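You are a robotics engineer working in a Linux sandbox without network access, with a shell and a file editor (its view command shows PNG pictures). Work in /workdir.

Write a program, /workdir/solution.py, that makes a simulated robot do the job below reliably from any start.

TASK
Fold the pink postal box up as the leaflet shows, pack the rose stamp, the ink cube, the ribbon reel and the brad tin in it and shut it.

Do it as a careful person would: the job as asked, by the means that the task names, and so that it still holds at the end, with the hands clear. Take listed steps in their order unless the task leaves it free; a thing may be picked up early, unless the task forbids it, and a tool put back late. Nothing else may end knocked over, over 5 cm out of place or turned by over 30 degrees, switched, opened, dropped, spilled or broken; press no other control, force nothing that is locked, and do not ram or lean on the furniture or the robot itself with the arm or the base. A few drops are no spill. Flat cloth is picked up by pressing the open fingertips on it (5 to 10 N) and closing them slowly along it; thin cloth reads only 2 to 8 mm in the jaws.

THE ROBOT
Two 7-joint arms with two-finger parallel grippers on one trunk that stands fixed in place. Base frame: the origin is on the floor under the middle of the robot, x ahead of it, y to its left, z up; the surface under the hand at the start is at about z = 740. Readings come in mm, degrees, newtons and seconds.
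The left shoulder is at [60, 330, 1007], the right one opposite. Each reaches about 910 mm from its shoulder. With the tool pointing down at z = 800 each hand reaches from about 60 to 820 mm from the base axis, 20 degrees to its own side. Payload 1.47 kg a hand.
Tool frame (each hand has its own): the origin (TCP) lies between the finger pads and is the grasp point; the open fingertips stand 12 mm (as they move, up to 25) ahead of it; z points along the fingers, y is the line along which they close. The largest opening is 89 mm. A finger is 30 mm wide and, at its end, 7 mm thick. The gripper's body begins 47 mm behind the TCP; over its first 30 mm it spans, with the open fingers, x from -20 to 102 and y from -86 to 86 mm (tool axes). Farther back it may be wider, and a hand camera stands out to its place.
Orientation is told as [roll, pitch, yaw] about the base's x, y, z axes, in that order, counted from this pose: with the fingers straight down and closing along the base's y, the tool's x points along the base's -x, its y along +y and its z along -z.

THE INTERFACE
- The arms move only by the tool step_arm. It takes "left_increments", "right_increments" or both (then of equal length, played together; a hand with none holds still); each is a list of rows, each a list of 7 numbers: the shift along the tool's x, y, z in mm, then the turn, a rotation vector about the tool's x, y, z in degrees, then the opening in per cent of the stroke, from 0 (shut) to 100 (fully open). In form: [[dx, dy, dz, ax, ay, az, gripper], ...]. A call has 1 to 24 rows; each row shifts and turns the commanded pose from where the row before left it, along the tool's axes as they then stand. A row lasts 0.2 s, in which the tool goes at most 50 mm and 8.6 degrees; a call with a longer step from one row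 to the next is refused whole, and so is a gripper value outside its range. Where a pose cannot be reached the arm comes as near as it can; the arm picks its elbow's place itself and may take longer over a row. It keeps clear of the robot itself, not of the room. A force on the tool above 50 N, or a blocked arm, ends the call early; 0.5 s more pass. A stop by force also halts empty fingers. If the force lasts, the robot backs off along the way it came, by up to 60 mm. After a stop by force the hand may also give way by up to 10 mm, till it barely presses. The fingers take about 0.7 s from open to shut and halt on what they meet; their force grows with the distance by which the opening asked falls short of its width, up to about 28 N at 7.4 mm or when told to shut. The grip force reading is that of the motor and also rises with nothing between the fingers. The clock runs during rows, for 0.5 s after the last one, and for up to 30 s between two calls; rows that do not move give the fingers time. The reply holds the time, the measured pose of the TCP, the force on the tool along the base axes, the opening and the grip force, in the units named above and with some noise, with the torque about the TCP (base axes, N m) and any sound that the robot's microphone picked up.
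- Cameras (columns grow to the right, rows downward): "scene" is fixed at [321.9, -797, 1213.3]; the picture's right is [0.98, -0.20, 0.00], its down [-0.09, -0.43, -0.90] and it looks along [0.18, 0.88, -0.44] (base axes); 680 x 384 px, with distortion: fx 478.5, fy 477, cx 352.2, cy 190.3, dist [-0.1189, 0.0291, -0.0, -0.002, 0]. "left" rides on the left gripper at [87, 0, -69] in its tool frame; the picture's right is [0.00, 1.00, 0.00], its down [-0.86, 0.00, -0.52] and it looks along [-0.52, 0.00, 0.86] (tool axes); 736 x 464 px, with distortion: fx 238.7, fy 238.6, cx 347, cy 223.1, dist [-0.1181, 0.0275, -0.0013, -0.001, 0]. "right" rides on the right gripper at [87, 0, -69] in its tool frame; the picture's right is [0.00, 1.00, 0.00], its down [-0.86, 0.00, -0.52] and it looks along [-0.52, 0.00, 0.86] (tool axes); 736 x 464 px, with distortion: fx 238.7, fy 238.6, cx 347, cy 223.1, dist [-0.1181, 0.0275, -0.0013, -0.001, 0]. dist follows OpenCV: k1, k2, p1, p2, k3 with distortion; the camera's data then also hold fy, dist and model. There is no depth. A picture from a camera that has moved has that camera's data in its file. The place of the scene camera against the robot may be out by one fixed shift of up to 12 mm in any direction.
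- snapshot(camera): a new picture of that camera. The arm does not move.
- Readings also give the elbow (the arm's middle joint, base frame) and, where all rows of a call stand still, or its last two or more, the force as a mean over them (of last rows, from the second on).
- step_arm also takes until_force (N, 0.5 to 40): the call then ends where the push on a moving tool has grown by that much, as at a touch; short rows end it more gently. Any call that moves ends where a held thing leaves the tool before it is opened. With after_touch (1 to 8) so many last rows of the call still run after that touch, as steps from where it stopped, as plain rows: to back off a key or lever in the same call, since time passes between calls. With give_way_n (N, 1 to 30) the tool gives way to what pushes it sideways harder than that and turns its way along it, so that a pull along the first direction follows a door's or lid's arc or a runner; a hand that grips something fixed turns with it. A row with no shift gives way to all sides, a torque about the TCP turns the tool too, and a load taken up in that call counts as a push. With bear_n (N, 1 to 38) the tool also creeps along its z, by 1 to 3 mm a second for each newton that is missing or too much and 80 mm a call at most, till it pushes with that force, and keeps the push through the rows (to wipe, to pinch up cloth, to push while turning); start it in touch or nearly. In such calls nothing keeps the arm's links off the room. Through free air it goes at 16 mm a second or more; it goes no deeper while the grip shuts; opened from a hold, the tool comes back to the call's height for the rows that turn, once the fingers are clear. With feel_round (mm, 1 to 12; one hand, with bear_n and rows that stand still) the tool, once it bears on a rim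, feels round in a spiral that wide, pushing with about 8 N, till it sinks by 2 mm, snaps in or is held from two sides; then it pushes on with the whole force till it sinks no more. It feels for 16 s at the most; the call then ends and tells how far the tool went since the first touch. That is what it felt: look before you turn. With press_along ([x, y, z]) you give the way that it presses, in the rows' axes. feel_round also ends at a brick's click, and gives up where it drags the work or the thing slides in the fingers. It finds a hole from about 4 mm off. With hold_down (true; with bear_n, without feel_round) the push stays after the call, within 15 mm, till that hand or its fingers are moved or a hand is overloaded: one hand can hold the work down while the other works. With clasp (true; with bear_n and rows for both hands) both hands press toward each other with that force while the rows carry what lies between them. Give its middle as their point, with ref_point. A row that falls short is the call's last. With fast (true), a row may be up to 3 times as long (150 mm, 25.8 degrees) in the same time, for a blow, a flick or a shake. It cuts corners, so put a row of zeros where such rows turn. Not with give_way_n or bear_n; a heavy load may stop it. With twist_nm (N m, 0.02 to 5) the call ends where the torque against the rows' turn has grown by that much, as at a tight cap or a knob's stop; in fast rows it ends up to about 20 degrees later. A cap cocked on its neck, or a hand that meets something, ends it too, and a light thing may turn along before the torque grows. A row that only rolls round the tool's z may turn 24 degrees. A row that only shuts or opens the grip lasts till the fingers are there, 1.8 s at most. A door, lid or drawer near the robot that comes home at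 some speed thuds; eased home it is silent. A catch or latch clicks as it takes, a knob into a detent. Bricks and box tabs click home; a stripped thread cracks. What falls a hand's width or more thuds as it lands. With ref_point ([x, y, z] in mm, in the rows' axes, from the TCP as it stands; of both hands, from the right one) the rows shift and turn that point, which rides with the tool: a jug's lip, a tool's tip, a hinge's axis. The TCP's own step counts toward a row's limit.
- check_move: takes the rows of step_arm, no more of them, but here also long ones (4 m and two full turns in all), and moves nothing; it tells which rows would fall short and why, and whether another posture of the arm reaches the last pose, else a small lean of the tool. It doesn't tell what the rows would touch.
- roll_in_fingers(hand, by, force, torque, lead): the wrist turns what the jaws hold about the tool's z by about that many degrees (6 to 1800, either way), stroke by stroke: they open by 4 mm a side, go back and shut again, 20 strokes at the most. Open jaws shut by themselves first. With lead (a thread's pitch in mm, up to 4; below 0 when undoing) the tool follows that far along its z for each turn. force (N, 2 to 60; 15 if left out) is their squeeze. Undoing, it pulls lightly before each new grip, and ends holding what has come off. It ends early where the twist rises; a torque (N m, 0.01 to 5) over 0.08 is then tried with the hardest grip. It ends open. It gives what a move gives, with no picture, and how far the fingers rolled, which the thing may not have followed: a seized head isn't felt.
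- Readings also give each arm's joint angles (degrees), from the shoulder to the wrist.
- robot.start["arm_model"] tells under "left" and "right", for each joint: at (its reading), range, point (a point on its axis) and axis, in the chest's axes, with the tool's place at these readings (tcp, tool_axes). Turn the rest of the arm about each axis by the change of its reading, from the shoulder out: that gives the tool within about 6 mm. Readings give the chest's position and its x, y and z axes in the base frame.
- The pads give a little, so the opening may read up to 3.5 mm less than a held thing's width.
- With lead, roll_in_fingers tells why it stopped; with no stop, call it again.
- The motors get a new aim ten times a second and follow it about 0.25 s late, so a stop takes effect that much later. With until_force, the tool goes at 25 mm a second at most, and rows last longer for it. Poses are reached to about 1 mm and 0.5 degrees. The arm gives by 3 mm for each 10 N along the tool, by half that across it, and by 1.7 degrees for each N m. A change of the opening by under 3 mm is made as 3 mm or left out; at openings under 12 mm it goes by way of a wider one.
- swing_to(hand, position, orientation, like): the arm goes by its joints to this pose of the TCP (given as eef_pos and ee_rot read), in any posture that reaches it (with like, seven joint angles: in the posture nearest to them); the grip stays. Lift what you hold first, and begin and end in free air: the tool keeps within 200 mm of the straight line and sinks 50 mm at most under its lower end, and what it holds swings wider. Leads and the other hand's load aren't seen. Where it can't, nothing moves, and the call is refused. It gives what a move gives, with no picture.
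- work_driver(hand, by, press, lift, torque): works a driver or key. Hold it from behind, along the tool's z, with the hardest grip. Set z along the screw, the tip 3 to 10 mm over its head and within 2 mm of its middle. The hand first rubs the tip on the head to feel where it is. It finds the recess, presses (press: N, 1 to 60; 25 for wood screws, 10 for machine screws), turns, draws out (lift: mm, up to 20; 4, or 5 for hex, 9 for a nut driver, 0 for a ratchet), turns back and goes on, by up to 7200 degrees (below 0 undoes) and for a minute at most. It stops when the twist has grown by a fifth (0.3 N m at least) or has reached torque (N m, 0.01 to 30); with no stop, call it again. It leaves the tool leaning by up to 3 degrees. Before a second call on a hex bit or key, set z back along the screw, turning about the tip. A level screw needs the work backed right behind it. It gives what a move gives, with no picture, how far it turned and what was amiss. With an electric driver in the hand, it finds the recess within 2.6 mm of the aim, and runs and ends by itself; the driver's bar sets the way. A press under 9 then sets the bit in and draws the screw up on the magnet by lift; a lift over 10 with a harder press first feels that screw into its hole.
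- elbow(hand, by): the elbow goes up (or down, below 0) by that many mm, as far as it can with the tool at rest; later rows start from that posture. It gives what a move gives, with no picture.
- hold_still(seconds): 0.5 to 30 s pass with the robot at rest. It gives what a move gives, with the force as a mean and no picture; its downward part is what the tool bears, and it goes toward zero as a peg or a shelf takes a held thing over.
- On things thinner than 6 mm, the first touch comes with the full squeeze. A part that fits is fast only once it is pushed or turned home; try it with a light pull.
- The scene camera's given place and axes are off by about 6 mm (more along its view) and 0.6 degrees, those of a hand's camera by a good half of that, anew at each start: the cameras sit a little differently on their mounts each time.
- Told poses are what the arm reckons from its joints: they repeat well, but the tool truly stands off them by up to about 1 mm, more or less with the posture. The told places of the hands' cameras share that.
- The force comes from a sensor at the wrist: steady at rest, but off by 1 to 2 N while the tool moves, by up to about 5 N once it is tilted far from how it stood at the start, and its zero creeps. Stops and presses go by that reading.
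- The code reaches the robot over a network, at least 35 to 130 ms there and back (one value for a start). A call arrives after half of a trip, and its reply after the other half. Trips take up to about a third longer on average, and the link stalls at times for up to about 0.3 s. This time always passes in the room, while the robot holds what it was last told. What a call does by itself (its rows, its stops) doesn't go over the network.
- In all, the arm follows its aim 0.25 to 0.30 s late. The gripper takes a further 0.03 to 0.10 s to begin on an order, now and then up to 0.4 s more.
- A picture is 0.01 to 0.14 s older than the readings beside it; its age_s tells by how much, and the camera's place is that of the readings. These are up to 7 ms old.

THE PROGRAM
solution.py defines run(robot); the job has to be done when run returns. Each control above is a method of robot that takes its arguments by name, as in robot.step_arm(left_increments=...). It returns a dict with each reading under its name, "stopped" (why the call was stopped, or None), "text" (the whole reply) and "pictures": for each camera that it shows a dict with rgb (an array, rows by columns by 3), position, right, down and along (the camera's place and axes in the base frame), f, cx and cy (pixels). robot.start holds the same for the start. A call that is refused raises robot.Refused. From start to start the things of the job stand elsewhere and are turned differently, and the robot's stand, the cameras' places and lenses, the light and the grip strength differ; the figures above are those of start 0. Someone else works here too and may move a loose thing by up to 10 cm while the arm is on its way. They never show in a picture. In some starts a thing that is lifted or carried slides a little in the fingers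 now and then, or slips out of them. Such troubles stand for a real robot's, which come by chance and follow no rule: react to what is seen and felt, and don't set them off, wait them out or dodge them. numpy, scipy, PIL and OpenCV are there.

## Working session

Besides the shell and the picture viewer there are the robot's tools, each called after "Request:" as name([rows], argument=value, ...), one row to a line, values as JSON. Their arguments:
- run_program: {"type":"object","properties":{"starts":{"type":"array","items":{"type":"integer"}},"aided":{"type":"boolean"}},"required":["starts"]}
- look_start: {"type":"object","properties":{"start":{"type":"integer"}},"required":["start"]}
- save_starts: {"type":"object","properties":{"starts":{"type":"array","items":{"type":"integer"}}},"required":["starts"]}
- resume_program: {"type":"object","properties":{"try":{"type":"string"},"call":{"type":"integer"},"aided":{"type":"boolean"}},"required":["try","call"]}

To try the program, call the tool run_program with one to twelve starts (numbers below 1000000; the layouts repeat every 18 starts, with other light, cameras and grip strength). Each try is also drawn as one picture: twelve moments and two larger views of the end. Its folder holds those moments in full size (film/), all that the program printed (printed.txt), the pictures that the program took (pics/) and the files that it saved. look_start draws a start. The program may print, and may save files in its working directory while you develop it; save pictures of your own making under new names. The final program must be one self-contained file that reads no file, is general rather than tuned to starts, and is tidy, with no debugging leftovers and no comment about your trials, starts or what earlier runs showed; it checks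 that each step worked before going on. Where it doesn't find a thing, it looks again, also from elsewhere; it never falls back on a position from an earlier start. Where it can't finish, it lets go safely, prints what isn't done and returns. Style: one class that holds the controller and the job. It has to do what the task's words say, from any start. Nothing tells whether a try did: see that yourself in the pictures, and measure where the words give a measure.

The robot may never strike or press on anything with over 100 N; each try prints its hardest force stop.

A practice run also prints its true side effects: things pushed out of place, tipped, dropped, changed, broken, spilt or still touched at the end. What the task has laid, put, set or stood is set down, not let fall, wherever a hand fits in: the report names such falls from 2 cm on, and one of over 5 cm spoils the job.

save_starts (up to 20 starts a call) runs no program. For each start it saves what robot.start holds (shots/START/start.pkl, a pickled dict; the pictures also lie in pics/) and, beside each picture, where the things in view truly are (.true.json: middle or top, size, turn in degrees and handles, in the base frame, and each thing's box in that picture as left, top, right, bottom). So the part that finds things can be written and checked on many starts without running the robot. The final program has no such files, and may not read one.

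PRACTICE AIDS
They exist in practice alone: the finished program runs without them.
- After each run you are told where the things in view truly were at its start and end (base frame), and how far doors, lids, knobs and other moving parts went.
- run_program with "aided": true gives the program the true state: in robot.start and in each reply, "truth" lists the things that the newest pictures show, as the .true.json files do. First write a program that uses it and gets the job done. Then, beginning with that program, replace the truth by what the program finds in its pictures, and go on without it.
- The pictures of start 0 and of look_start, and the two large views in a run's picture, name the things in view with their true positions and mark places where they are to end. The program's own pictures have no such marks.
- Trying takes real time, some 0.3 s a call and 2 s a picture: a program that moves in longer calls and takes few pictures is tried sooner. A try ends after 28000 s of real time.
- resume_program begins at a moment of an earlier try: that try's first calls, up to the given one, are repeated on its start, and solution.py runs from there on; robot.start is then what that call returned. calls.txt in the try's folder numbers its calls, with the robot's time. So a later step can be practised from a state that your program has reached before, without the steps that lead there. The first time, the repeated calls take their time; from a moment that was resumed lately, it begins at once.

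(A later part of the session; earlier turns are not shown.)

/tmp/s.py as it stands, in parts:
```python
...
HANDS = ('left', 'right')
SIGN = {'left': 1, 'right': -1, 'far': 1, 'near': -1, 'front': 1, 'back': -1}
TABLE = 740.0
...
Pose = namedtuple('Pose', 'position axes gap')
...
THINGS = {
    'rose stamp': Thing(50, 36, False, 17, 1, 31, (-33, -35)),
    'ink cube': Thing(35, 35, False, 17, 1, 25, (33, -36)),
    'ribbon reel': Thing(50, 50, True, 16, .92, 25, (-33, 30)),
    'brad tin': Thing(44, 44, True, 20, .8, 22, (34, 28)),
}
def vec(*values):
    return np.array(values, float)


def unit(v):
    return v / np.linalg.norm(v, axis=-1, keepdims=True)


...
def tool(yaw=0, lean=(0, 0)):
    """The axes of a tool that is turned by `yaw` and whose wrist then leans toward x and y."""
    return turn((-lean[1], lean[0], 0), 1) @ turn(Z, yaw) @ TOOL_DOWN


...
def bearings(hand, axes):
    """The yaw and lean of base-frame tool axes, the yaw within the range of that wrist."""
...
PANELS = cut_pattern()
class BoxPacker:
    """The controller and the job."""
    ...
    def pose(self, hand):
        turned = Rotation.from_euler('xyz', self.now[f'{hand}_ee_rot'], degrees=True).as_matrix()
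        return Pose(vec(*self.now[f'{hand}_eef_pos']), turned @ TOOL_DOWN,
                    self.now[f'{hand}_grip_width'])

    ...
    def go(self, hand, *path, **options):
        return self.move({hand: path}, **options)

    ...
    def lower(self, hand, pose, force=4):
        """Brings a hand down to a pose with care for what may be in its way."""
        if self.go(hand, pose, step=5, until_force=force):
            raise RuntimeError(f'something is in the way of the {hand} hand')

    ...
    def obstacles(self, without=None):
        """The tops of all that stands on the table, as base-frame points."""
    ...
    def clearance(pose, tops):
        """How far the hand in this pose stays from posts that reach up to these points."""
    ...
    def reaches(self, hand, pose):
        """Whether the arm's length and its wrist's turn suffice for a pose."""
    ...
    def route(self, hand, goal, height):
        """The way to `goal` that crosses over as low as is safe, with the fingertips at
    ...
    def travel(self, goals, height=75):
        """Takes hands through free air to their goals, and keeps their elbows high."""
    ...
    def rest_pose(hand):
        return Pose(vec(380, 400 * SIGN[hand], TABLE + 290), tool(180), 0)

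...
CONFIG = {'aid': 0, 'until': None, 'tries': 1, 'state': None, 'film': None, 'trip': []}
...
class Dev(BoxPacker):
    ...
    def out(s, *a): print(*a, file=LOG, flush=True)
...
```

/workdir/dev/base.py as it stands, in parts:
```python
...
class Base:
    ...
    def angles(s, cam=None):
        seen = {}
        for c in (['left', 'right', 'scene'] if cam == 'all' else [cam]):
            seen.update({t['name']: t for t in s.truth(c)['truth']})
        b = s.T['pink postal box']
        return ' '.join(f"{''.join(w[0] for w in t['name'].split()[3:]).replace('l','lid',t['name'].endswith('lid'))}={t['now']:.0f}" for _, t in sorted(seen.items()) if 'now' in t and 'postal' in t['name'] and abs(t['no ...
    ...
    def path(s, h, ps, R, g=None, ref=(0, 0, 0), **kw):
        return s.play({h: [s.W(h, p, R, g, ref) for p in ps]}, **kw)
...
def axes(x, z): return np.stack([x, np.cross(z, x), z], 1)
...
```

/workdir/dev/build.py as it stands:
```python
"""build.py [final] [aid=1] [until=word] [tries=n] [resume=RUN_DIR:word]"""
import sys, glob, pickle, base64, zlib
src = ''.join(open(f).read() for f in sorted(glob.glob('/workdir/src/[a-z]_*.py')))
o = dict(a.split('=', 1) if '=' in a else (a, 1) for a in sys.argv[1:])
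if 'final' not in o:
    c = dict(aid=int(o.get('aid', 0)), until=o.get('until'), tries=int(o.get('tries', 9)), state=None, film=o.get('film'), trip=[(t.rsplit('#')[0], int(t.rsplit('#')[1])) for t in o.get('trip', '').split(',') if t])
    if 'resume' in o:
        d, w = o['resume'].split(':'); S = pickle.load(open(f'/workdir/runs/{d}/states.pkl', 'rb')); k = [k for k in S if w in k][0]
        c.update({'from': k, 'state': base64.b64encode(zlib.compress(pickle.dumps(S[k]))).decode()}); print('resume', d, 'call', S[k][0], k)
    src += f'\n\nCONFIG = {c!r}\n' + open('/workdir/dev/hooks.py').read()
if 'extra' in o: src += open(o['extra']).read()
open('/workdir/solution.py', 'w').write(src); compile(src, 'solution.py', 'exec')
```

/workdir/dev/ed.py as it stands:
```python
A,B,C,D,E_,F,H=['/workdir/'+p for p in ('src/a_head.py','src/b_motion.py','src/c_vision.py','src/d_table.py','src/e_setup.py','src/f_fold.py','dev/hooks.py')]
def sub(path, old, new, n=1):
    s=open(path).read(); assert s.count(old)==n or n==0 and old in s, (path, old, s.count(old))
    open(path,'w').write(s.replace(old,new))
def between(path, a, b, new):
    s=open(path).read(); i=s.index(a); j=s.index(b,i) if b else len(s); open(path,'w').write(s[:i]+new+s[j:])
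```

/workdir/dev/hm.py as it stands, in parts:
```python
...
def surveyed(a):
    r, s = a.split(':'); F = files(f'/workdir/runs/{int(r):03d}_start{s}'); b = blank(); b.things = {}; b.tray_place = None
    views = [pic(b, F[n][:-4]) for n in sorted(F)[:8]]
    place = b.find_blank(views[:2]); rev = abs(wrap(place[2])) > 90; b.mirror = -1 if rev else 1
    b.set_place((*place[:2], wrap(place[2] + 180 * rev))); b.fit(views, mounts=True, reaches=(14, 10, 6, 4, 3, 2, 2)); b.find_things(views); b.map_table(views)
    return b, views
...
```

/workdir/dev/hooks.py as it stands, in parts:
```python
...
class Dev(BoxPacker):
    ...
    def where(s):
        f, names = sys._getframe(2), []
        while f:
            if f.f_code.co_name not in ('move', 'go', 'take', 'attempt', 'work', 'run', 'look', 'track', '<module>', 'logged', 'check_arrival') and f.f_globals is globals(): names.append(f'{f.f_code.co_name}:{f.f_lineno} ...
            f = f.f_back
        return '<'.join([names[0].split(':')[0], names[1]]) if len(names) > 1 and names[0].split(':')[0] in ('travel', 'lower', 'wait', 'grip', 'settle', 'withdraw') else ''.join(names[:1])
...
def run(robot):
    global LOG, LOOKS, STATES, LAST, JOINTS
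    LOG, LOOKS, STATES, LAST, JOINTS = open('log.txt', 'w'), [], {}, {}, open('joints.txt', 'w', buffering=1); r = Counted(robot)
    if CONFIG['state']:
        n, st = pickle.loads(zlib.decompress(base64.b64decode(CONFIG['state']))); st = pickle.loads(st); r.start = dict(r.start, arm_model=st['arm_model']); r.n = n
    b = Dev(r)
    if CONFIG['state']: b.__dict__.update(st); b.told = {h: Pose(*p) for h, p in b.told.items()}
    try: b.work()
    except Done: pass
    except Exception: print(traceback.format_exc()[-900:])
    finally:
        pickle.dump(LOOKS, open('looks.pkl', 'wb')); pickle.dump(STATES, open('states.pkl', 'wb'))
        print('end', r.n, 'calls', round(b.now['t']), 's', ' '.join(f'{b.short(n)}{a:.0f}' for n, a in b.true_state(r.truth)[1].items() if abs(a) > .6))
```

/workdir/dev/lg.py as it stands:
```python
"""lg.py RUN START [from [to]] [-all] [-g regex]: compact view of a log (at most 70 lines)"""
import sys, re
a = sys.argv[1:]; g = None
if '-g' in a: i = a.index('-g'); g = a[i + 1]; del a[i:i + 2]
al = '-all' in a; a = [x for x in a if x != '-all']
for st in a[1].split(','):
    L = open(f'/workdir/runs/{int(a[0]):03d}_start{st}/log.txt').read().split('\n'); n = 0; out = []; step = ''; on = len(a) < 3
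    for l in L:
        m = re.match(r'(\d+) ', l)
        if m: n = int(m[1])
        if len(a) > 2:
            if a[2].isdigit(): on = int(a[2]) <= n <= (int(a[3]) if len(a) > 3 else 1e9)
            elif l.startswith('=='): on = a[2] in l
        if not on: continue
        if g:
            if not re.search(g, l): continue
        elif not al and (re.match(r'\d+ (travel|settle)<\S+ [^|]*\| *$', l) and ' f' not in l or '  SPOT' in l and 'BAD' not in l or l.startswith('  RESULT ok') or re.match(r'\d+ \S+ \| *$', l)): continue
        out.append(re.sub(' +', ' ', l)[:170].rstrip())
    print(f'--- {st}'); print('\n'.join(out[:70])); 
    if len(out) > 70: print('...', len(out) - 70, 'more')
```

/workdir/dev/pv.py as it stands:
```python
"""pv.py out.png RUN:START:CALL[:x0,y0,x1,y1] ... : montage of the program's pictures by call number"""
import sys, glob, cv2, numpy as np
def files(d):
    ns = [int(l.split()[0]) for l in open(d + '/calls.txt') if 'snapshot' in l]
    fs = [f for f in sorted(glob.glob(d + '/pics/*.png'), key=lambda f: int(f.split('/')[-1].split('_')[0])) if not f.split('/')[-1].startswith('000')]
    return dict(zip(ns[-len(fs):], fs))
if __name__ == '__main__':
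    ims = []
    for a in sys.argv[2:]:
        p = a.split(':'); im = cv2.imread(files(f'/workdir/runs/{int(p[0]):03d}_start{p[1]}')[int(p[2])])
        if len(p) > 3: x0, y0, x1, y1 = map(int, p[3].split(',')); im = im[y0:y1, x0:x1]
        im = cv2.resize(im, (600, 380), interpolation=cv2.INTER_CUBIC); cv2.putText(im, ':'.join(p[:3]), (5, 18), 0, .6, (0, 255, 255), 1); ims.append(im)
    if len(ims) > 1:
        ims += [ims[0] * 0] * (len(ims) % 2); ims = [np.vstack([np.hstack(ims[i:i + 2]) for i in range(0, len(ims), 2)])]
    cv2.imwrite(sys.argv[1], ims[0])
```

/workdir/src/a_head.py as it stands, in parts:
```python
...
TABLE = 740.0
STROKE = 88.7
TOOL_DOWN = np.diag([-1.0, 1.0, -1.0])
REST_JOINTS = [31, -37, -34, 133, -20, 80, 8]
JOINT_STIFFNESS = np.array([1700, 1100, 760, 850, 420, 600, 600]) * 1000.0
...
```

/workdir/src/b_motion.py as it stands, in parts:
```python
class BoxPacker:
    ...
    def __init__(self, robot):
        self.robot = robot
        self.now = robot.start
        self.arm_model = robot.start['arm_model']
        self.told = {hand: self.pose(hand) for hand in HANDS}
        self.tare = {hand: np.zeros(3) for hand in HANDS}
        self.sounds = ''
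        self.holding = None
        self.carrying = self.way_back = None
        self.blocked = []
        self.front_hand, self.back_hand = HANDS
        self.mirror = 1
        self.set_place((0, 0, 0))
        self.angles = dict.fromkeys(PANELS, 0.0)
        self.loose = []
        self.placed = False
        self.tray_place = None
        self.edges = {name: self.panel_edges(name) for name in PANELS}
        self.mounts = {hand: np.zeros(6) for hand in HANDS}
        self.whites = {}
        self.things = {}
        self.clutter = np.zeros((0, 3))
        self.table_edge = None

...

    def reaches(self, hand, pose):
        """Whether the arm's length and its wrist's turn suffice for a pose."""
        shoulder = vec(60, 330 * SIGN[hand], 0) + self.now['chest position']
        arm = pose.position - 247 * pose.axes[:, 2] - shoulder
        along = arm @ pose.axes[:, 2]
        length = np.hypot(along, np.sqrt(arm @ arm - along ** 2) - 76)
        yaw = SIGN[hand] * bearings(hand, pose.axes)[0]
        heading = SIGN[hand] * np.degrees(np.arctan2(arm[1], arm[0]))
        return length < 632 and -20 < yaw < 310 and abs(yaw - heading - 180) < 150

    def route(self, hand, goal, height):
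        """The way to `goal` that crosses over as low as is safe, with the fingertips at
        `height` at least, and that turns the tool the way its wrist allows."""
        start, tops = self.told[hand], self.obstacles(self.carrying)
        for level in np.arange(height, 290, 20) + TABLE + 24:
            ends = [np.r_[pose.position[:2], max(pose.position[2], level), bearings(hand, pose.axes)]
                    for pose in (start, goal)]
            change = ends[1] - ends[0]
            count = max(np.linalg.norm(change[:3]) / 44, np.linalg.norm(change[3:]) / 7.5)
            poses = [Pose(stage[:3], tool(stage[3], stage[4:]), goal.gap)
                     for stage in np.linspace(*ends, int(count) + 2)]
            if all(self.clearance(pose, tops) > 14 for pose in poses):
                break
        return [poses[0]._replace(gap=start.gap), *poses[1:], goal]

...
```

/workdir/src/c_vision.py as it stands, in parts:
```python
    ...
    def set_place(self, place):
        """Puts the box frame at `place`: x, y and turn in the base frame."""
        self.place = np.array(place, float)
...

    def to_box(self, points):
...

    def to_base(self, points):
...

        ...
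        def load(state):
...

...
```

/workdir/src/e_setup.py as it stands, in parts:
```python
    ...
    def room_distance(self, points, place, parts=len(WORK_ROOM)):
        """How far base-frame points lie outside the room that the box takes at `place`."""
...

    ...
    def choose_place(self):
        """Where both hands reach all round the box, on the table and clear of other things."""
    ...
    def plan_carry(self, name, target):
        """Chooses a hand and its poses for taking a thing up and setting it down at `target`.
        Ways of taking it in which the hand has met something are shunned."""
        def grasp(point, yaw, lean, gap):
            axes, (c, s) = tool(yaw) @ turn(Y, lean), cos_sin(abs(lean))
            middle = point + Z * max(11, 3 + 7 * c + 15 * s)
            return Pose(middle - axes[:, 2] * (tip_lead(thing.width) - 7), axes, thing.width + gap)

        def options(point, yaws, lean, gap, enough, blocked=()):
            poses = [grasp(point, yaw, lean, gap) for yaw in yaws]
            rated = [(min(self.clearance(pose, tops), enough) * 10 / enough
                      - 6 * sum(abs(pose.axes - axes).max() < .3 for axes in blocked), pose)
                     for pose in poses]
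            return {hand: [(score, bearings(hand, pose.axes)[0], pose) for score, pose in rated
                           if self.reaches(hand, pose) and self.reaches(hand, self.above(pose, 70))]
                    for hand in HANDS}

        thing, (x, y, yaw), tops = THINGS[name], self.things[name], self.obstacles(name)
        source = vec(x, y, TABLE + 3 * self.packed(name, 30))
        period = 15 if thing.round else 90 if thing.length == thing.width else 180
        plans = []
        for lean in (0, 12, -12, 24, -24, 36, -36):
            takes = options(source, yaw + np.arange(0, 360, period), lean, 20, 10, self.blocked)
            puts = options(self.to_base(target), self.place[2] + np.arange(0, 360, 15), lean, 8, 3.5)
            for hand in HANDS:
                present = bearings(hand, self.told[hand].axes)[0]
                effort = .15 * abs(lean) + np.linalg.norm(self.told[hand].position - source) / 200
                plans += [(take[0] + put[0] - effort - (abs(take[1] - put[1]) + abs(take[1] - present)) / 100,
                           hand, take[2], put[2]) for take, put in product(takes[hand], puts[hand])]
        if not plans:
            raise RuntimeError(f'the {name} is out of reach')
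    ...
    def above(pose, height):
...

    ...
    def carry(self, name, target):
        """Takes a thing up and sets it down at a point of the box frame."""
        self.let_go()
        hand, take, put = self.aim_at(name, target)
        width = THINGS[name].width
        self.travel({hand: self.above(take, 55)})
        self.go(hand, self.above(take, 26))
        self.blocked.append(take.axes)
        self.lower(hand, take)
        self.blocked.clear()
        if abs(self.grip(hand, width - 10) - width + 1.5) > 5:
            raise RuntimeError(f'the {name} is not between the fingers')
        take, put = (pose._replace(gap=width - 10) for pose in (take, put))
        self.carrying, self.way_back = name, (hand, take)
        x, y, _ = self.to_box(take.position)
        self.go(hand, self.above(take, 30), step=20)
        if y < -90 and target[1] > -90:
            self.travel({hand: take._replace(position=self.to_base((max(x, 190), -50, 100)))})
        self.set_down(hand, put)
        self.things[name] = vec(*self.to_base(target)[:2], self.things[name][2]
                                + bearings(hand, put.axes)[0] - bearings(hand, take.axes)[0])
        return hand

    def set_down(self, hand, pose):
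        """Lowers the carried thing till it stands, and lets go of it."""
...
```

Request:
resume_program(try="085_start110", call=419, aided=true)

```text
start 110: the program ran to its end; ended at 720 s after 25 calls; force stops 0; side effects: none; picture: runs/091_start110/film.png
truly, at the start (base frame, mm): pink postal box middle [513.0, 88.0, 741.0], turned 131.0 degrees; rose stamp middle [665.0, -80.0, 750.0], turned -15.0 degrees; pink postal box inside top [511.0, 87.0, 743.0], turned 131.0 degrees; ink cube middle [741.0, -27.0, 750.0], turned 69.0 degrees; ribbon reel middle [673.0, -290.0, 750.0], turned 68.0 degrees; brad tin middle [750.0, -93.0, 750.0], turned -173.0 degrees; pink postal box right back ear middle [362.0, 99.0, 741.0], turned to 0.0 degrees (shut 90.0, open 0.0); pink postal box left lid wing middle [416.0, -124.0, 741.0], turned to 0.0 degrees (shut 90.0, open 0.0); pink postal box right side middle [442.0, 169.0, 741.0], turned to 0.0 degrees (shut 90.0, open 0.0); pink postal box back wall middle [432.0, 18.0, 741.0], turned to -0.0 degrees (shut 90.0, open 0.0); pink postal box right lid wing middle [289.0, 22.0, 741.0], turned to 0.0 degrees (shut 90.0, open 0.0); pink postal box left back ear middle [502.0, -62.0, 741.0], turned to 0.0 degrees (shut 90.0, open 0.0); pink postal box lid middle [355.0, -49.0, 741.0], turned to -0.0 degrees (shut 90.0, open 0.0); pink postal box lid flap middle [281.0, -113.0, 741.0], turned to -0.0 degrees (shut 90.0, open 0.0); pink postal box right front ear middle [523.0, 240.0, 741.0], turned to -0.0 degrees (shut 90.0, open 0.0); pink postal box front wall middle [593.0, 159.0, 741.0], turned to -0.0 degrees (shut 90.0, open 0.0)
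truly, at the end (base frame, mm): pink postal box wall top middle [439.0, 104.0, 793.0], turned to 89.6 degrees (shut 90.0, open 0.0); pink postal box front wall middle [439.0, 108.0, 767.0], turned to 89.4 degrees (shut 90.0, open 0.0); pink postal box back wall middle [436.0, -57.0, 767.0], turned to 87.5 degrees (shut 90.0, open 0.0); pink postal box lid flap middle [439.0, 96.0, 771.0], turned to 86.9 degrees (shut 90.0, open 0.0); pink postal box inner wall middle [439.0, 100.0, 767.0], turned to 89.6 degrees (shut 90.0, open 0.0); pink postal box lid middle [437.0, 19.0, 792.0], turned to 92.8 degrees (shut 90.0, open 0.0); pink postal box left lid wing middle [514.0, 20.0, 772.0], turned to 91.4 degrees (shut 90.0, open 0.0); pink postal box left side middle [519.0, 24.0, 767.0], turned to 91.3 degrees (shut 90.0, open 0.0); pink postal box right lid wing middle [361.0, 23.0, 772.0], turned to 92.4 degrees (shut 90.0, open 0.0); pink postal box right side middle [357.0, 27.0, 767.0], turned to 91.3 degrees (shut 90.0, open 0.0); feed table middle [554.0, 430.0, 765.0], turned -90.0 degrees; crank middle [449.0, 465.0, 750.0], turned 0.0 degrees; bridge plate middle [654.0, 460.0, 755.0], turned -90.0 degrees; feed table middle [554.0, 560.0, 765.0], turned -90.0 degrees
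truly, parts that move: pink postal box right back ear turns from 90 (shut) to 0 (open) degrees: 0 at the start, 0 to 90.1 on the way, 89.5 at the end; pink postal box left lid wing turns from 90 (shut) to 0 (open) degrees: 0 at the start, 0 to 92.1 on the way, 91.4 at the end; pink postal box right side turns from 90 (shut) to 0 (open) degrees: 0 at the start, 0 to 91.3 on the way, 91.3 at the end; pink postal box back wall turns from 90 (shut) to 0 (open) degrees: -0 at the start, -0 to 90.5 on the way, 87.5 at the end; pink postal box right lid wing turns from 90 (shut) to 0 (open) degrees: 0 at the start, 0 to 93.3 on the way, 92.4 at the end; pink postal box left back ear turns from 90 (shut) to 0 (open) degrees: 0 at the start, 0 to 90.9 on the way, 89.5 at the end; pink postal box lid turns from 90 (shut) to 0 (open) degrees: -0 at the start, -0.6 to 92.8 on the way, 92.8 at the end; pink postal box lid flap turns from 90 (shut) to 0 (open) degrees: -0 at the start, -0 to 93.4 on the way, 86.9 at the end
The box is folded, packed and shut.
end 444 calls 720 s fw89 wt90 iw90 bw88 lid93 fl87 N91 Nw92 Nbe90 F91 Fw91 Fbe90
```

```bash
cd /workdir; python3 dev/lg.py 90 118 -all | cut -c1-170 | sed -n 4,30p;  python3 dev/lg.py 91 110 -all | cut -c1-170 | sed -n 9,70p
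```

```text
413 travel<shut:1405 |
 LOOK 415 cover 0.92 cpu 0.5 err [ 1.7 -1.5 -0.7] bw40 lid-17(-16) fl67(+3) Nw99(+6)
416 shut:1408 F-0.1,88.1,35.8 K0.5,-263.8,46.7 | Ffe90
417 shut:1410 K1.7,-62.4,105.1 f-0,-2,2 | bw90 lid20 Nbe90 Fbe90
418 shut:1413 F0.0,88.7,35.9 f0,2,1 K2.0,-73.8,73.5 f-1,-2,0 g82 | lid27 @406,1,-2,2 z744
419 press:1399 F-0.1,88.6,35.9 K1.4,-54.3,61.2 f-0,-2,1 g76 | lid61 @406,1,-2,0
420 shut:1415 F-0.4,141.1,116.8 K1.3,-54.2,61.6 f0,-0,2 g76 | lid60 @407,7,-3,0
 LOOK 422 cover 0.94 cpu 0.5 err [-0.2 0.4 0.2] lid60(+1) Nw99(+6)
 SHIFTED 4
423 shut:1419 F0.5,89.6,128.6 | lid57 @406,19,-3,0
424 shut:1420 F-0.1,61.8,109.7 f-0,3,0 K1.1,-55.1,62.7 f-0,-2,2 g76 | bw84 lid65 fl103
425 press:1399 F0.2,73.7,61.7 f-1,6,-0 K1.4,-51.5,53.3 f-1,-5,3 g73 | bw86 lid82 fl99 Nw92.4 Fw92.0 @406,11,-3,0
426 shut:1425 F-0.9,99.8,107.0 K1.4,-49.4,53.0 g71 | fl92 @406,16,-3,0 STOP in row 2 (right hand): the held thing left the tool; the commanded pose
427 shut:1425 |
428 shut:1426 K0.2,-49.9,45.3 g68 | lid93
429 wait<shut:1427 |
430 shut:1428 K0.2,-98.6,115.5 g68 | fl86
431 travel<shut:1430 F14.8,150.5,169.9 f-2,-2,-2 K14.8,-150.4,169.9 |
432 travel<shut:1430 |
 LOOK 434 cover 0.95 cpu 4.1 err [-0.4 0.9 0.2] bw87(-1) lid89(-4) Fw95(+3) Nw99(+6)
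 RESULT ok

427 press:1399 K0.7,-53.9,58.8 g75 | lid64
428 shut:1415 F0.1,140.5,115.9 | lid62 @439,11,-2,0
 LOOK 430 cover 0.93 cpu 0.5 err [ 0.7 -0.6 0.9] lid62(-1)
 SHIFTED 12
431 shut:1419 F-0.2,91.8,119.6 K0.4,-53.7,58.7 g74 | @438,28,-1,0
432 shut:1420 F0.4,63.7,101.5 f0,5,1 K-0.2,-55.3,58.5 f-1,-4,1 g76 | bw85 lid71 fl93 @438,23,-1,0
433 press:1399 F-0.0,72.4,61.6 K-0.9,-53.8,50.1 f-0,-2,-0 g73 | bw87 lid85 fl92 Nw92.4 Fw91.4 Fbe90 @438,20,-1,0 STOP in row 6 (right hand): the held thing left the tool;
434 press:1399 F-0.3,72.5,60.8 f0,5,1 K-0.8,-53.2,51.3 f-0,-5,-2 g74 |
435 shut:1425 F-1.7,97.9,106.5 K0.4,-50.8,52.5 g72 | @438,25,-1,0
436 shut:1426 K0.4,-49.2,46.2 g70 | lid93 fl87
437 wait<shut:1427 |
438 shut:1428 F-1.0,99.4,107.1 K0.2,-97.7,114.7 g69 |
439 park:399 K-52.0,-423.5,263.8 |
440 unwind:391 K-52.8,-422.5,265.6 |
 UNWIND right [30.8, -37.0, -33.1]
441 travel<shut:1430 F14.7,150.1,169.9 K17.4,-152.9,168.2 |
442 travel<shut:1430 |
 LOOK 444 cover 0.94 cpu 3.5 err [-0.4 -0.1 0.1] bw88(+1) lid88(-5)
 RESULT ok
```

```bash
cd /workdir; (cd dev; python3 -c "
from ed import *
sub(F, \"self.angles['lid'] > 172\", \"self.angles['lid'] > 168\")"); cat runs/085_start117/printed.txt; tail -150 runs/085_start117/calls.txt | awk '{c=substr($4,1,2); if(c=="st")c="."; else if(c=="sn")c="S"; else if (c=="ho") c="H"; else if (c=="sw") c="W"; else c="E"; if (NR%30==1) printf " [%s] ",$1; printf "%s", c} END{print " " $1}'; cat dev/lc.py; python3 dev/hm.py /tmp/h.png 85:117 84:9
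```

```text
Stopped: could not pack the brad tin: the right hand fell short of its aim. Not done: pack the brad tin, shut the lid.
 [408] .....................SS..SS... [438] S......................SS..SS. [468] W..S......................SS.. [498] SS...S......................SS [528] ..SS.W..S.E................... 557
"""true clearance of planned takes to the leaflet plane"""
import sys; sys.path.insert(0,'/workdir/dev')
from hm import *
R = {r[0]: r for r in pickle.load(open('/workdir/dev/leaf.pkl', 'rb'))}
def job(a):
    b, views = surveyed(a); _, foot, yc, p, c, _ = R[a]
    good = abs(p[0] - foot) < 14 and abs(p[2]) < 8; x0 = (p[0] + (p[1] - 58) * .9) if good else foot - 4; k = p[2] / 100 * good
    z, y = np.mgrid[0:266:4., -195:195:4.]; board = np.stack([x0 + .58 * z + k * y, y + yc, z + TABLE], -1).reshape(-1, 3)
    b.now = {'chest position': vec(0, 0, 1007)}; b.told = {h: b.rest_pose(h) for h in HANDS}
    b.set_place((420, 0, 0)); b.tray_place = b.place; b.blocked = []; b.angles = dict.fromkeys(PANELS, 90.); b.angles.update(floor=0, back=30, lid=0, flap=65); s = ''
    for n, t in THINGS.items():
        try: h, take, put = b.plan_carry(n, vec(*t.berth, 3)); br = bearings(h, take.axes); s += f" | {h[0]} yaw{br[0]:4.0f} lean{np.hypot(*br[1:]):3.0f} model{b.clearance(take, b.obstacles(n)):4.0f} true{b.clearance(take, board):4.0f}"
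        except RuntimeError as e: s += ' | ' + str(e)
    return f'{a:7s}' + s
if __name__ == '__main__': print('\n'.join(Pool(8).map(job, list(R))))
```

View /workdir/runs/085_start117/film.png

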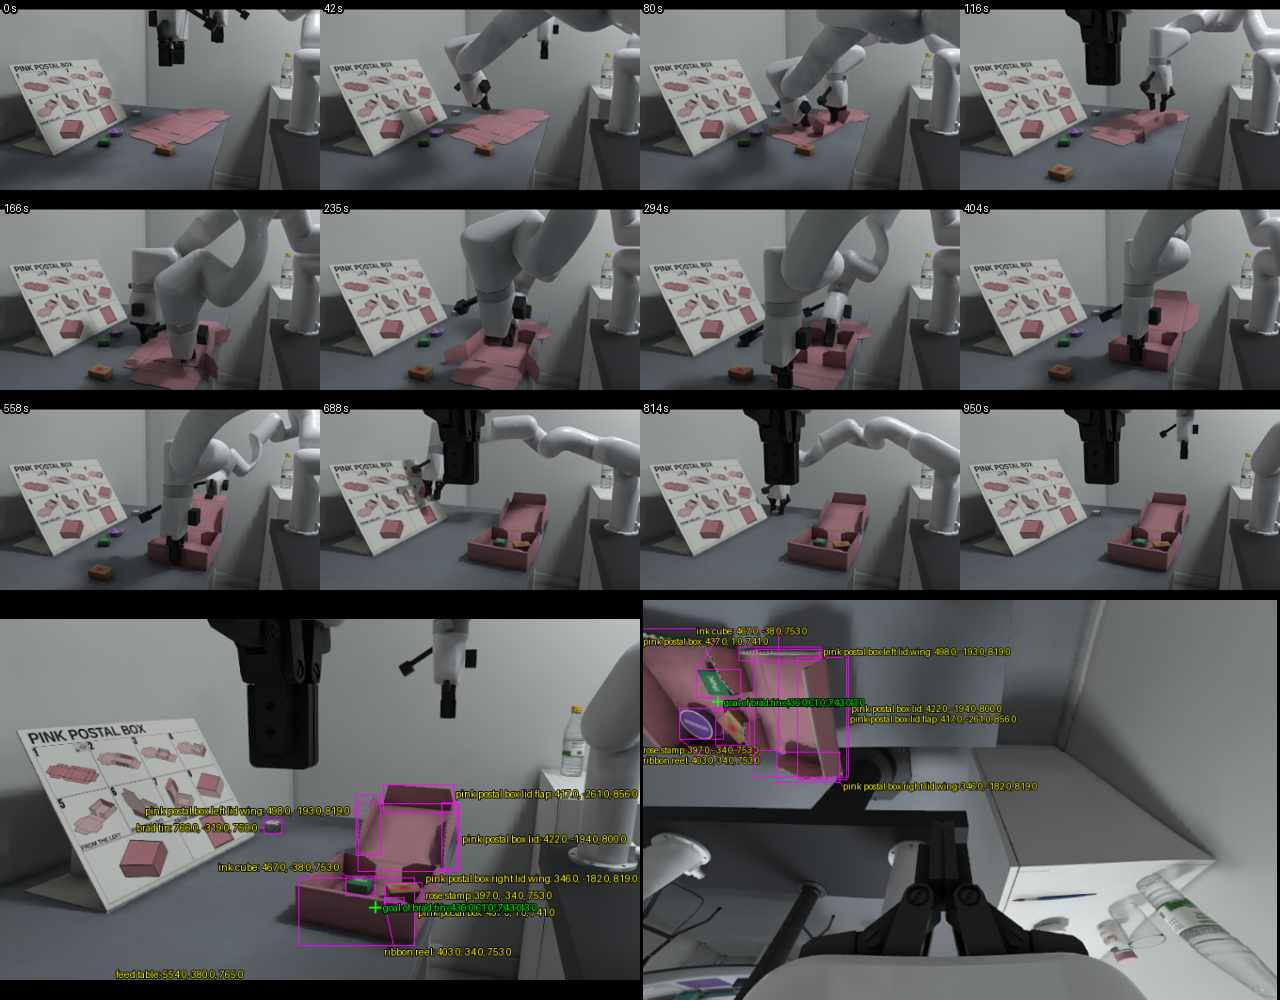

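```bash
cd /workdir; sed -n 432,472p runs/085_start117/calls.txt | awk '{printf "%s:%s:%s  ", $1,$2,substr($4,1,5)} END{print ""}'; cat > /tmp/t.py <<'E'
import sys; sys.path.insert(0,'/workdir/dev')
from hm import *
d='/workdir/runs/085_start117'; F=files(d)
for k in F:
    if k>395:
        c=json.load(open(F[k][:-4]+'.json'))
        if 'right' in F[k].split('_')[-1]:
            r,dn,al=(np.array(c[x]) for x in('right','down','along')); z=-.52*dn+.86*al; z/=np.linalg.norm(z); x=np.cross(r,z); A=np.stack([x,r,z],1); tcp=np.array(c['position'])-A@(87,0,-69)
            if tcp[0]>620: print(k, tcp, bearings('right',A))
b, views = surveyed('85:117'); print(b.things)
b.now = {'chest position': vec(0, 0, 1007)}; b.told = {h: b.rest_pose(h) for h in HANDS}
b.set_place((436, 1, -5)); b.tray_place = b.place; b.blocked = []; b.angles = dict.fromkeys(PANELS, 90.); b.angles.update(floor=0, back=30, lid=0, flap=65)
for n in list(THINGS)[:3]: b.things[n]=vec(*b.to_base((*THINGS[n].berth,0))[:2],0)
h,take,put=b.plan_carry('brad tin',vec(34,28,3)); print(h,take.position,bearings(h,take.axes),put.position,bearings(h,put.axes), b.clearance(take,b.obstacles('brad tin')))
def length(hand,pose):
    shoulder = vec(60, 330 * SIGN[hand], 1007); arm = pose.position - 247 * pose.axes[:, 2] - shoulder; along = arm @ pose.axes[:, 2]
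    return np.hypot(along, np.sqrt(arm @ arm - along ** 2) - 76)
for nm,s,g,carry in (('to',b.rest_pose(h),b.above(take,55),None),('again',b.above(take,55),b.above(take,55),None),('carry',b.above(take,30),take._replace(position=b.to_base((max(b.to_box(take.position)[0],190),-50,100))),'brad tin'),('put',take._replace(position=b.to_base((max(b.to_box(take.position)[0],190),-50,100))),b.above(put,65),'brad tin')):
    b.told[h]=s; b.carrying=carry; R=b.route(h,g,75); print(nm,'level',max(p.position[2] for p in R)-TABLE,'goal',g.position,'maxlen',max(length(h,p) for p in R), all(b.reaches(h,p) for p in R))
E
python3 /tmp/t.py
```

```text
432:719.9:step_  433:720.0:snaps  434:720.1:snaps  435:731.4:step_  436:734.6:step_  437:735.5:step_  438:735.5:snaps  439:737.0:step_  440:737.9:step_  441:738.7:step_  442:740.6:step_  443:742.2:step_  444:743.2:step_  445:745.7:step_  446:748.0:step_  447:748.8:step_  448:750.1:step_  449:752.7:step_  450:754.1:step_  451:755.5:step_  452:756.4:step_  453:758.0:step_  454:759.8:step_  455:760.6:step_  456:762.3:step_  457:763.9:step_  458:767.3:step_  459:771.0:step_  460:771.8:step_  461:771.9:snaps  462:772.0:snaps  463:775.5:step_  464:776.3:step_  465:776.4:snaps  466:776.5:snaps  467:786.4:step_  468:789.6:swing  469:792.9:step_  470:793.7:step_  471:793.8:snaps  472:795.4:step_  
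406 [ 765.33 -325.19  824.83] [-104.94   -3.29  -11.7 ]
438 [ 765.39 -325.3   824.82] [-105.07   -3.4   -11.6 ]
471 [ 765.03 -324.9   824.41] [-105.45   -3.25  -11.56]
503 [ 762.68 -325.29  824.92] [-104.96   -3.21  -11.56]
536 [ 763.44 -324.3   823.91] [-104.87   -3.37  -11.78]
{'rose stamp': array([496.,  15., 171.]), 'ink cube': array([700.,  30.,  18.]), 'ribbon reel': array([712., -57.,   0.]), 'brad tin': array([ 766., -321.,    0.])}
right [ 765.09 -324.38  769.42] [-105.     -3.11  -11.59] [469.63  23.68 772.42] [-140.     -9.19   -7.71] 11.195651966305466
to level 290.0 goal [ 765.09 -324.38  824.42] maxlen 621.2635068134276 True
again level 99.0 goal [ 765.09 -324.38  824.42] maxlen 621.2635068134276 True
carry level 179.0 goal [786.49 -79.85 840.  ] maxlen 680.9894419422927 False
put level 159.0 goal [469.63  23.68 837.42] maxlen 677.0070713682618 False
```

View /tmp/h.png

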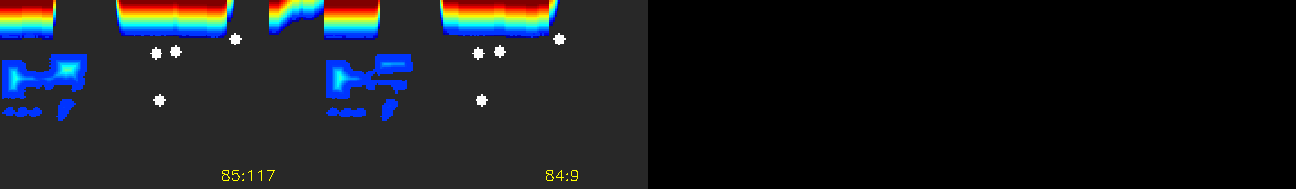

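```bash
cd /workdir/dev; python3 - <<'E'
from ed import *
between(B, "    def reaches(self, hand, pose):", "    def route(self", '''    def stretch(self, hand, pose):
        """The level way from the shoulder to the wrist in a pose, and how long the arm has to be."""
        shoulder = vec(60, 330 * SIGN[hand], 0) + self.now['chest position']
        arm = pose.position - 247 * pose.axes[:, 2] - shoulder
        along = arm @ pose.axes[:, 2]
        return unit(arm * (1, 1, 0)), np.hypot(along, np.sqrt(arm @ arm - along ** 2) - 76)

    def reaches(self, hand, pose):
        """Whether the arm's length and its wrist's turn suffice for a pose."""
        (x, y, _), length = self.stretch(hand, pose)
        yaw = SIGN[hand] * bearings(hand, pose.axes)[0]
        heading = SIGN[hand] * np.degrees(np.arctan2(y, x))
        return length < ARM_LENGTH and -20 < yaw < 310 and abs(yaw - heading - 180) < 150

    def drawn_in(self, hand, pose):
        """The pose, moved toward the shoulder if it is out of reach."""
        way, length = self.stretch(hand, pose)
        return pose._replace(position=pose.position - 1.2 * way * max(length - ARM_LENGTH - 4, 0))

''')
sub(B, "poses = [Pose(stage[:3], tool(stage[3], stage[4:]), goal.gap)\n", "poses = [self.drawn_in(hand, Pose(stage[:3], tool(stage[3], stage[4:]), goal.gap))\n")
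sub(A, "STROKE = 88.7\n", "STROKE = 88.7\nARM_LENGTH = 632\n")
sub(E_, '''        width = THINGS[name].width
        self.travel({hand: self.above(take, 55)})
        self.go(hand, self.above(take, 26))
        self.blocked.append(take.axes)
        self.lower(hand, take)
        self.blocked.clear()
''', '''        width = THINGS[name].width
        self.shunned.append(take.axes)
        self.travel({hand: self.above(take, 55)})
        self.go(hand, self.above(take, 26))
        self.lower(hand, take)
''')
sub(E_, '''        x, y, _ = self.to_box(take.position)
        self.go(hand, self.above(take, 30), step=20)
        if y < -90 and target[1] > -90:
            self.travel({hand: take._replace(position=self.to_base((max(x, 190), -50, 100)))})
        self.set_down(hand, put)
''', '''        self.go(hand, self.above(take, 30), step=20)
        if self.to_box(take.position)[1] < -90 < target[1]:
            beside_lid = take._replace(position=self.to_base((190, -60, 100)))
            self.travel({hand: self.drawn_in(hand, beside_lid)})
        self.set_down(hand, put)
        self.shunned.clear()
''')
sub(E_, "Ways of taking it in which the hand has met something are shunned.", "Ways of taking it that have ended in a snag are shunned.")
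sub(E_, "enough, blocked=()):", "enough, shunned=()):")
sub(E_, "for axes in blocked), pose)", "for axes in shunned), pose)")
sub(E_, "self.blocked)", "self.shunned)")
sub(B, "self.blocked = []", "self.shunned = []")
E
sed -i 's/b\.blocked/b.shunned/' lc.py
cat > cs.py <<'E'
"""offline carries with displaced things: reach and true clearance to the leaflet along all routes"""
import sys; sys.path.insert(0,'/workdir/dev')
from hm import *
R = {r[0]: r for r in pickle.load(open('/workdir/dev/leaf.pkl', 'rb'))}
def job(a):
    b, views = surveyed(a); _, foot, yc, p, c, _ = R[a]; rng = np.random.default_rng(1)
    good = abs(p[0] - foot) < 14 and abs(p[2]) < 8; x0 = (p[0] + (p[1] - 58) * .9) if good else foot - 4; k = p[2] / 100 * good
    z, y = np.mgrid[0:266:6., -195:195:6.]; board = np.stack([x0 + .58 * z + k * y, y + yc, z + TABLE], -1).reshape(-1, 3)
    b.now = {'chest position': vec(0, 0, 1007)}; b.tray_place = None; b.set_place(b.choose_place()); b.tray_place = b.place; b.shunned = []
    b.angles = dict.fromkeys(PANELS, 90.); b.angles.update(floor=0, back=30, lid=0, flap=65); out = []; n = 0; first = dict(b.things)
    for trial in range(int(sys.argv[1])):
        b.things = dict(first)
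        for name, t in THINGS.items():
            if trial:
                for _ in range(50):
                    d = rng.uniform(-100, 100, 2); q = first[name] + (*d, rng.uniform(-30, 30))
                    if np.hypot(*d) < 100 and (abs(q[1] - yc) > 195 + t.radius or q[0] < x0 - t.radius - 3) and b.room_distance(q[None], b.place, 4)[0] > t.radius and all(np.hypot(*(q - o)[:2]) > 58 for m, o in b.things.items() if m != name): b.things[name] = q; break
            b.told = {h: b.rest_pose(h) for h in HANDS}; b.carrying = None; n += 1; q = b.things[name]
            try: h, take, put = b.plan_carry(name, vec(*t.berth, 3))
            except RuntimeError as e: out.append(f'{name[:4]}@{q[0]:.0f},{q[1]:.0f} reach'); b.things[name] = vec(*b.to_base((*t.berth, 0))[:2], b.place[2]); continue
            path = b.route(h, b.above(take, 55), 75) + [take]; b.carrying = name; b.told[h] = b.above(take, 30)
            if b.to_box(take.position)[1] < -90:
                v = b.drawn_in(h, take._replace(position=b.to_base((190, -60, 100)))); path += b.route(h, v, 75); b.told[h] = v
            path += b.route(h, b.above(put, 65), 75)
            L = max(b.stretch(h, p)[1] for p in path); C = min(b.clearance(p, board) for p in path)
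            def j7(p):
                (x, y, _), _ = b.stretch(h, p); return abs(SIGN[h] * bearings(h, p.axes)[0] - SIGN[h] * np.degrees(np.arctan2(y, x)) - 180)
            J = max(map(j7, path))
            if L > 642 or C < 3 or J > 158: out.append(f'{name[:4]}@{q[0]:.0f},{q[1]:.0f}{"*" * (not trial)} L{L:.0f} C{C:.0f}/{b.clearance(take, board):.0f} J{J:.0f}')
            b.things[name] = vec(*b.to_base((*t.berth, 0))[:2], b.place[2])
    return f'{a:7s} foot {x0:.0f} {len(out)}/{n} ' + ' | '.join(out[:5])
if __name__ == '__main__':
    seen = {int(a.split(':')[1]) % 18: a for a in R}
    print('\n'.join(Pool(8).map(job, [seen[k] for k in sorted(seen)])))
E
time python3 cs.py 12
```

```text
77:108  foot 731 0/48 
77:109  foot 740 2/48 rose@697,169 L587 C2/2 J91 | ink @705,73 L577 C3/3 J30
84:2    foot 816 0/48 
68:39   foot 696 2/48 ink @655,-150* L551 C1/1 J64 | ink @657,-148 L554 C1/1 J79
67:4    foot 719 0/48 
68:41   foot 722 1/48 rose@740,111 L625 C-20/-20 J137
68:42   foot 790 0/48 
67:7    foot 720 0/48 
67:8    foot 698 1/48 rose@658,205 L541 C-2/-2 J55
84:9    foot 784 1/48 brad@824,-286 L635 C3/3 J59
77:100  foot 704 0/48 
77:101  foot 716 1/48 rose@787,205 L636 C-33/-33 J91
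77:102  foot 702 1/48 rose@666,90 L527 C3/3 J47
77:103  foot 679 1/48 ink @647,-55 L578 C-2/-2 J96
77:104  foot 648 3/48 ink @661,37 L502 C-5/-5 J52 | ink @661,49 L604 C-9/-9 J126 | rose@659,48 L488 C2/2 J41
77:105  foot 710 1/48 ink @679,-2 L632 C2/2 J123
77:106  foot 722 1/48 rose@730,119 L631 C-1/-1 J93
77:107  foot 707 1/48 ink @707,111 L474 C-4/-4 J35
real	2m54.001s
user	5m42.425s
sys	0m1.760s
```

```bash
cd /workdir/dev; python3 - <<'E'
from ed import *
sub(E_, "        self.go(hand, self.above(take, 26))\n", "")
E
cat > /workdir/dev/x_err.py <<'E'

move0 = BoxPacker.move
def move1(s, paths, step=45, **o):
    if o.get('until_force') == 14 and not LAST.get('k'):
        LAST['k'] = 1; h = s.front_hand; d = 8 if s.robot.start['t'] < 660 else 11
        paths[h] = [p._replace(position=p.position + s.axes @ (0, d, 0)) for p in paths[h]]
        if d > 8: o['until_force'] = 5
    return move0(s, paths, step, **o)
Dev.move = move1
E
cd ..; python3 - <<'E'
import sys; sys.path.insert(0,'/workdir/dev')
from ed import *
sub(H, "('move', 'go',", "('move', 'move1', 'go',")
sub(H, "if CONFIG['state']: b.__dict__.update(st);", "if CONFIG['state']: st.pop('blocked', 0); b.__dict__.update(st);")
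E
cat dev/x_states.py dev/x_err.py > /tmp/x.py; python3 dev/build.py tries=3 extra=/tmp/x.py
```

```text
(no output)
```

Request:
resume_program(try="085_start113", call=404, aided=true)

```text
start 113: the program ran to its end; ended at 728 s after 49 calls; force stops 0; side effects: none; picture: runs/092_start113/film.png
truly, at the start (base frame, mm): pink postal box middle [452.0, 7.0, 741.0], turned -178.0 degrees; rose stamp middle [657.0, 87.0, 750.0], turned -90.0 degrees; pink postal box inside top [453.0, 6.0, 743.0], turned -178.0 degrees; ink cube middle [667.0, -120.0, 750.0], turned -166.0 degrees; ribbon reel middle [646.0, -192.0, 750.0], turned -149.0 degrees; brad tin middle [603.0, -330.0, 750.0], turned -7.0 degrees; pink postal box lid middle [461.0, -202.0, 741.0], turned to 0.0 degrees (shut 90.0, open 0.0); pink postal box lid flap middle [465.0, -299.0, 741.0], turned to 0.0 degrees (shut 90.0, open 0.0); pink postal box left lid wing middle [557.0, -201.0, 741.0], turned to 0.0 degrees (shut 90.0, open 0.0); pink postal box right lid wing middle [364.0, -209.0, 741.0], turned to 0.0 degrees (shut 90.0, open 0.0); pink postal box wall top middle [447.0, 143.0, 741.0], turned to -0.0 degrees (shut 90.0, open 0.0); pink postal box back wall middle [457.0, -100.0, 741.0], turned to -0.0 degrees (shut 90.0, open 0.0); pink postal box inner wall middle [446.0, 172.0, 741.0], turned to -0.0 degrees (shut 90.0, open 0.0); pink postal box front wall middle [448.0, 114.0, 741.0], turned to -0.0 degrees (shut 90.0, open 0.0); pink postal box right front ear middle [341.0, 110.0, 741.0], turned to -0.0 degrees (shut 90.0, open 0.0); pink postal box left back ear middle [564.0, -95.0, 741.0], turned to 0.0 degrees (shut 90.0, open 0.0)
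truly, at the end (base frame, mm): pink postal box middle [416.0, 10.0, 741.0], turned 177.0 degrees; pink postal box wall top middle [420.0, 88.0, 793.0], turned to 88.2 degrees (shut 90.0, open 0.0); pink postal box front wall middle [420.0, 92.0, 767.0], turned to 89.4 degrees (shut 90.0, open 0.0); pink postal box back wall middle [411.0, -73.0, 767.0], turned to 87.5 degrees (shut 90.0, open 0.0); pink postal box lid flap middle [420.0, 80.0, 770.0], turned to 86.9 degrees (shut 90.0, open 0.0); pink postal box inner wall middle [420.0, 84.0, 768.0], turned to 91.0 degrees (shut 90.0, open 0.0); pink postal box lid middle [415.0, 3.0, 792.0], turned to 92.8 degrees (shut 90.0, open 0.0); pink postal box left lid wing middle [492.0, 1.0, 772.0], turned to 91.9 degrees (shut 90.0, open 0.0); pink postal box left side middle [497.0, 5.0, 767.0], turned to 91.3 degrees (shut 90.0, open 0.0); feed table middle [454.0, 330.0, 765.0], turned -90.0 degrees; pink postal box right side middle [335.0, 14.0, 767.0], turned to 91.3 degrees (shut 90.0, open 0.0); crank middle [349.0, 365.0, 750.0], turned 0.0 degrees; bridge plate middle [554.0, 360.0, 755.0], turned -90.0 degrees; feed table middle [454.0, 460.0, 765.0], turned -90.0 degrees; postal box leaflet middle [819.0, -120.0, 873.0], turned -90.0 degrees; thumb nut middle [339.0, 500.0, 747.0], turned -90.0 degrees
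truly, parts that move: pink postal box lid turns from 90 (shut) to 0 (open) degrees: 0 at the start, -0.4 to 92.8 on the way, 92.8 at the end; pink postal box lid flap turns from 90 (shut) to 0 (open) degrees: 0 at the start, 0 to 106.6 on the way, 86.9 at the end; pink postal box left lid wing turns from 90 (shut) to 0 (open) degrees: 0 at the start, 0 to 92.9 on the way, 91.9 at the end; pink postal box right lid wing turns from 90 (shut) to 0 (open) degrees: 0 at the start, 0 to 93.2 on the way, 92 at the end; pink postal box wall top turns from 90 (shut) to 0 (open) degrees: -0 at the start, -0 to 89.7 on the way, 88.2 at the end; pink postal box back wall turns from 90 (shut) to 0 (open) degrees: -0 at the start, -0 to 90.5 on the way, 87.5 at the end; pink postal box inner wall turns from 90 (shut) to 0 (open) degrees: -0 at the start, -0 to 91 on the way, 91 at the end; pink postal box front wall turns from 90 (shut) to 0 (open) degrees: -0 at the start, -0 to 90.5 on the way, 89.4 at the end
shut the lid [404-453] ['no', 'ok']
The box is folded, packed and shut.
end 453 calls 728 s fw89 wt88 iw91 bw88 lid93 fl87 N91 Nw92 Nbe90 F91 Fw92 Fbe90 Ffe90
```

Request:
resume_program(try="085_start110", call=419, aided=true)

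```text
start 110: the program ran to its end; ended at 775 s after 53 calls; force stops 0; side effects: none; picture: runs/093_start110/film.png
truly, at the start (base frame, mm): pink postal box middle [513.0, 88.0, 741.0], turned 131.0 degrees; rose stamp middle [665.0, -80.0, 750.0], turned -15.0 degrees; pink postal box inside top [511.0, 87.0, 743.0], turned 131.0 degrees; ink cube middle [741.0, -27.0, 750.0], turned 69.0 degrees; ribbon reel middle [673.0, -290.0, 750.0], turned 68.0 degrees; brad tin middle [750.0, -93.0, 750.0], turned -173.0 degrees; pink postal box right back ear middle [362.0, 99.0, 741.0], turned to 0.0 degrees (shut 90.0, open 0.0); pink postal box left lid wing middle [416.0, -124.0, 741.0], turned to 0.0 degrees (shut 90.0, open 0.0); pink postal box right side middle [442.0, 169.0, 741.0], turned to 0.0 degrees (shut 90.0, open 0.0); pink postal box back wall middle [432.0, 18.0, 741.0], turned to -0.0 degrees (shut 90.0, open 0.0); pink postal box right lid wing middle [289.0, 22.0, 741.0], turned to 0.0 degrees (shut 90.0, open 0.0); pink postal box left back ear middle [502.0, -62.0, 741.0], turned to 0.0 degrees (shut 90.0, open 0.0); pink postal box lid middle [355.0, -49.0, 741.0], turned to -0.0 degrees (shut 90.0, open 0.0); pink postal box lid flap middle [281.0, -113.0, 741.0], turned to -0.0 degrees (shut 90.0, open 0.0); pink postal box right front ear middle [523.0, 240.0, 741.0], turned to -0.0 degrees (shut 90.0, open 0.0); pink postal box front wall middle [593.0, 159.0, 741.0], turned to -0.0 degrees (shut 90.0, open 0.0)
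truly, at the end (base frame, mm): pink postal box middle [434.0, 8.0, 741.0], turned 178.0 degrees; pink postal box wall top middle [437.0, 87.0, 793.0], turned to 88.3 degrees (shut 90.0, open 0.0); pink postal box front wall middle [437.0, 90.0, 767.0], turned to 89.4 degrees (shut 90.0, open 0.0); pink postal box back wall middle [431.0, -75.0, 767.0], turned to 87.6 degrees (shut 90.0, open 0.0); pink postal box lid flap middle [436.0, 78.0, 770.0], turned to 86.7 degrees (shut 90.0, open 0.0); pink postal box inner wall middle [436.0, 83.0, 768.0], turned to 90.9 degrees (shut 90.0, open 0.0); pink postal box lid middle [433.0, 1.0, 792.0], turned to 93.1 degrees (shut 90.0, open 0.0); pink postal box left lid wing middle [510.0, 1.0, 772.0], turned to 90.8 degrees (shut 90.0, open 0.0); pink postal box left side middle [515.0, 5.0, 767.0], turned to 91.3 degrees (shut 90.0, open 0.0); pink postal box right side middle [353.0, 11.0, 767.0], turned to 91.3 degrees (shut 90.0, open 0.0); feed table middle [554.0, 430.0, 765.0], turned -90.0 degrees; crank middle [449.0, 465.0, 750.0], turned 0.0 degrees; bridge plate middle [654.0, 460.0, 755.0], turned -90.0 degrees; feed table middle [554.0, 560.0, 765.0], turned -90.0 degrees
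truly, parts that move: pink postal box right back ear turns from 90 (shut) to 0 (open) degrees: 0 at the start, 0 to 92.8 on the way, 89.5 at the end; pink postal box left lid wing turns from 90 (shut) to 0 (open) degrees: 0 at the start, 0 to 92.1 on the way, 90.8 at the end; pink postal box right side turns from 90 (shut) to 0 (open) degrees: 0 at the start, 0 to 91.3 on the way, 91.3 at the end; pink postal box back wall turns from 90 (shut) to 0 (open) degrees: -0 at the start, -0 to 90.5 on the way, 87.6 at the end; pink postal box right lid wing turns from 90 (shut) to 0 (open) degrees: 0 at the start, 0 to 93.3 on the way, 92 at the end; pink postal box left back ear turns from 90 (shut) to 0 (open) degrees: 0 at the start, 0 to 92.4 on the way, 89.5 at the end; pink postal box lid turns from 90 (shut) to 0 (open) degrees: -0 at the start, -0.6 to 93.1 on the way, 93.1 at the end; pink postal box lid flap turns from 90 (shut) to 0 (open) degrees: -0 at the start, -0 to 96.6 on the way, 86.7 at the end
shut the lid [419-472] ['!the lid jams', 'ok']
The box is folded, packed and shut.
end 472 calls 775 s fw89 wt88 iw91 bw88 lid93 fl87 N91 Nw92 Nbe90 F91 Fw91 Fbe90
```

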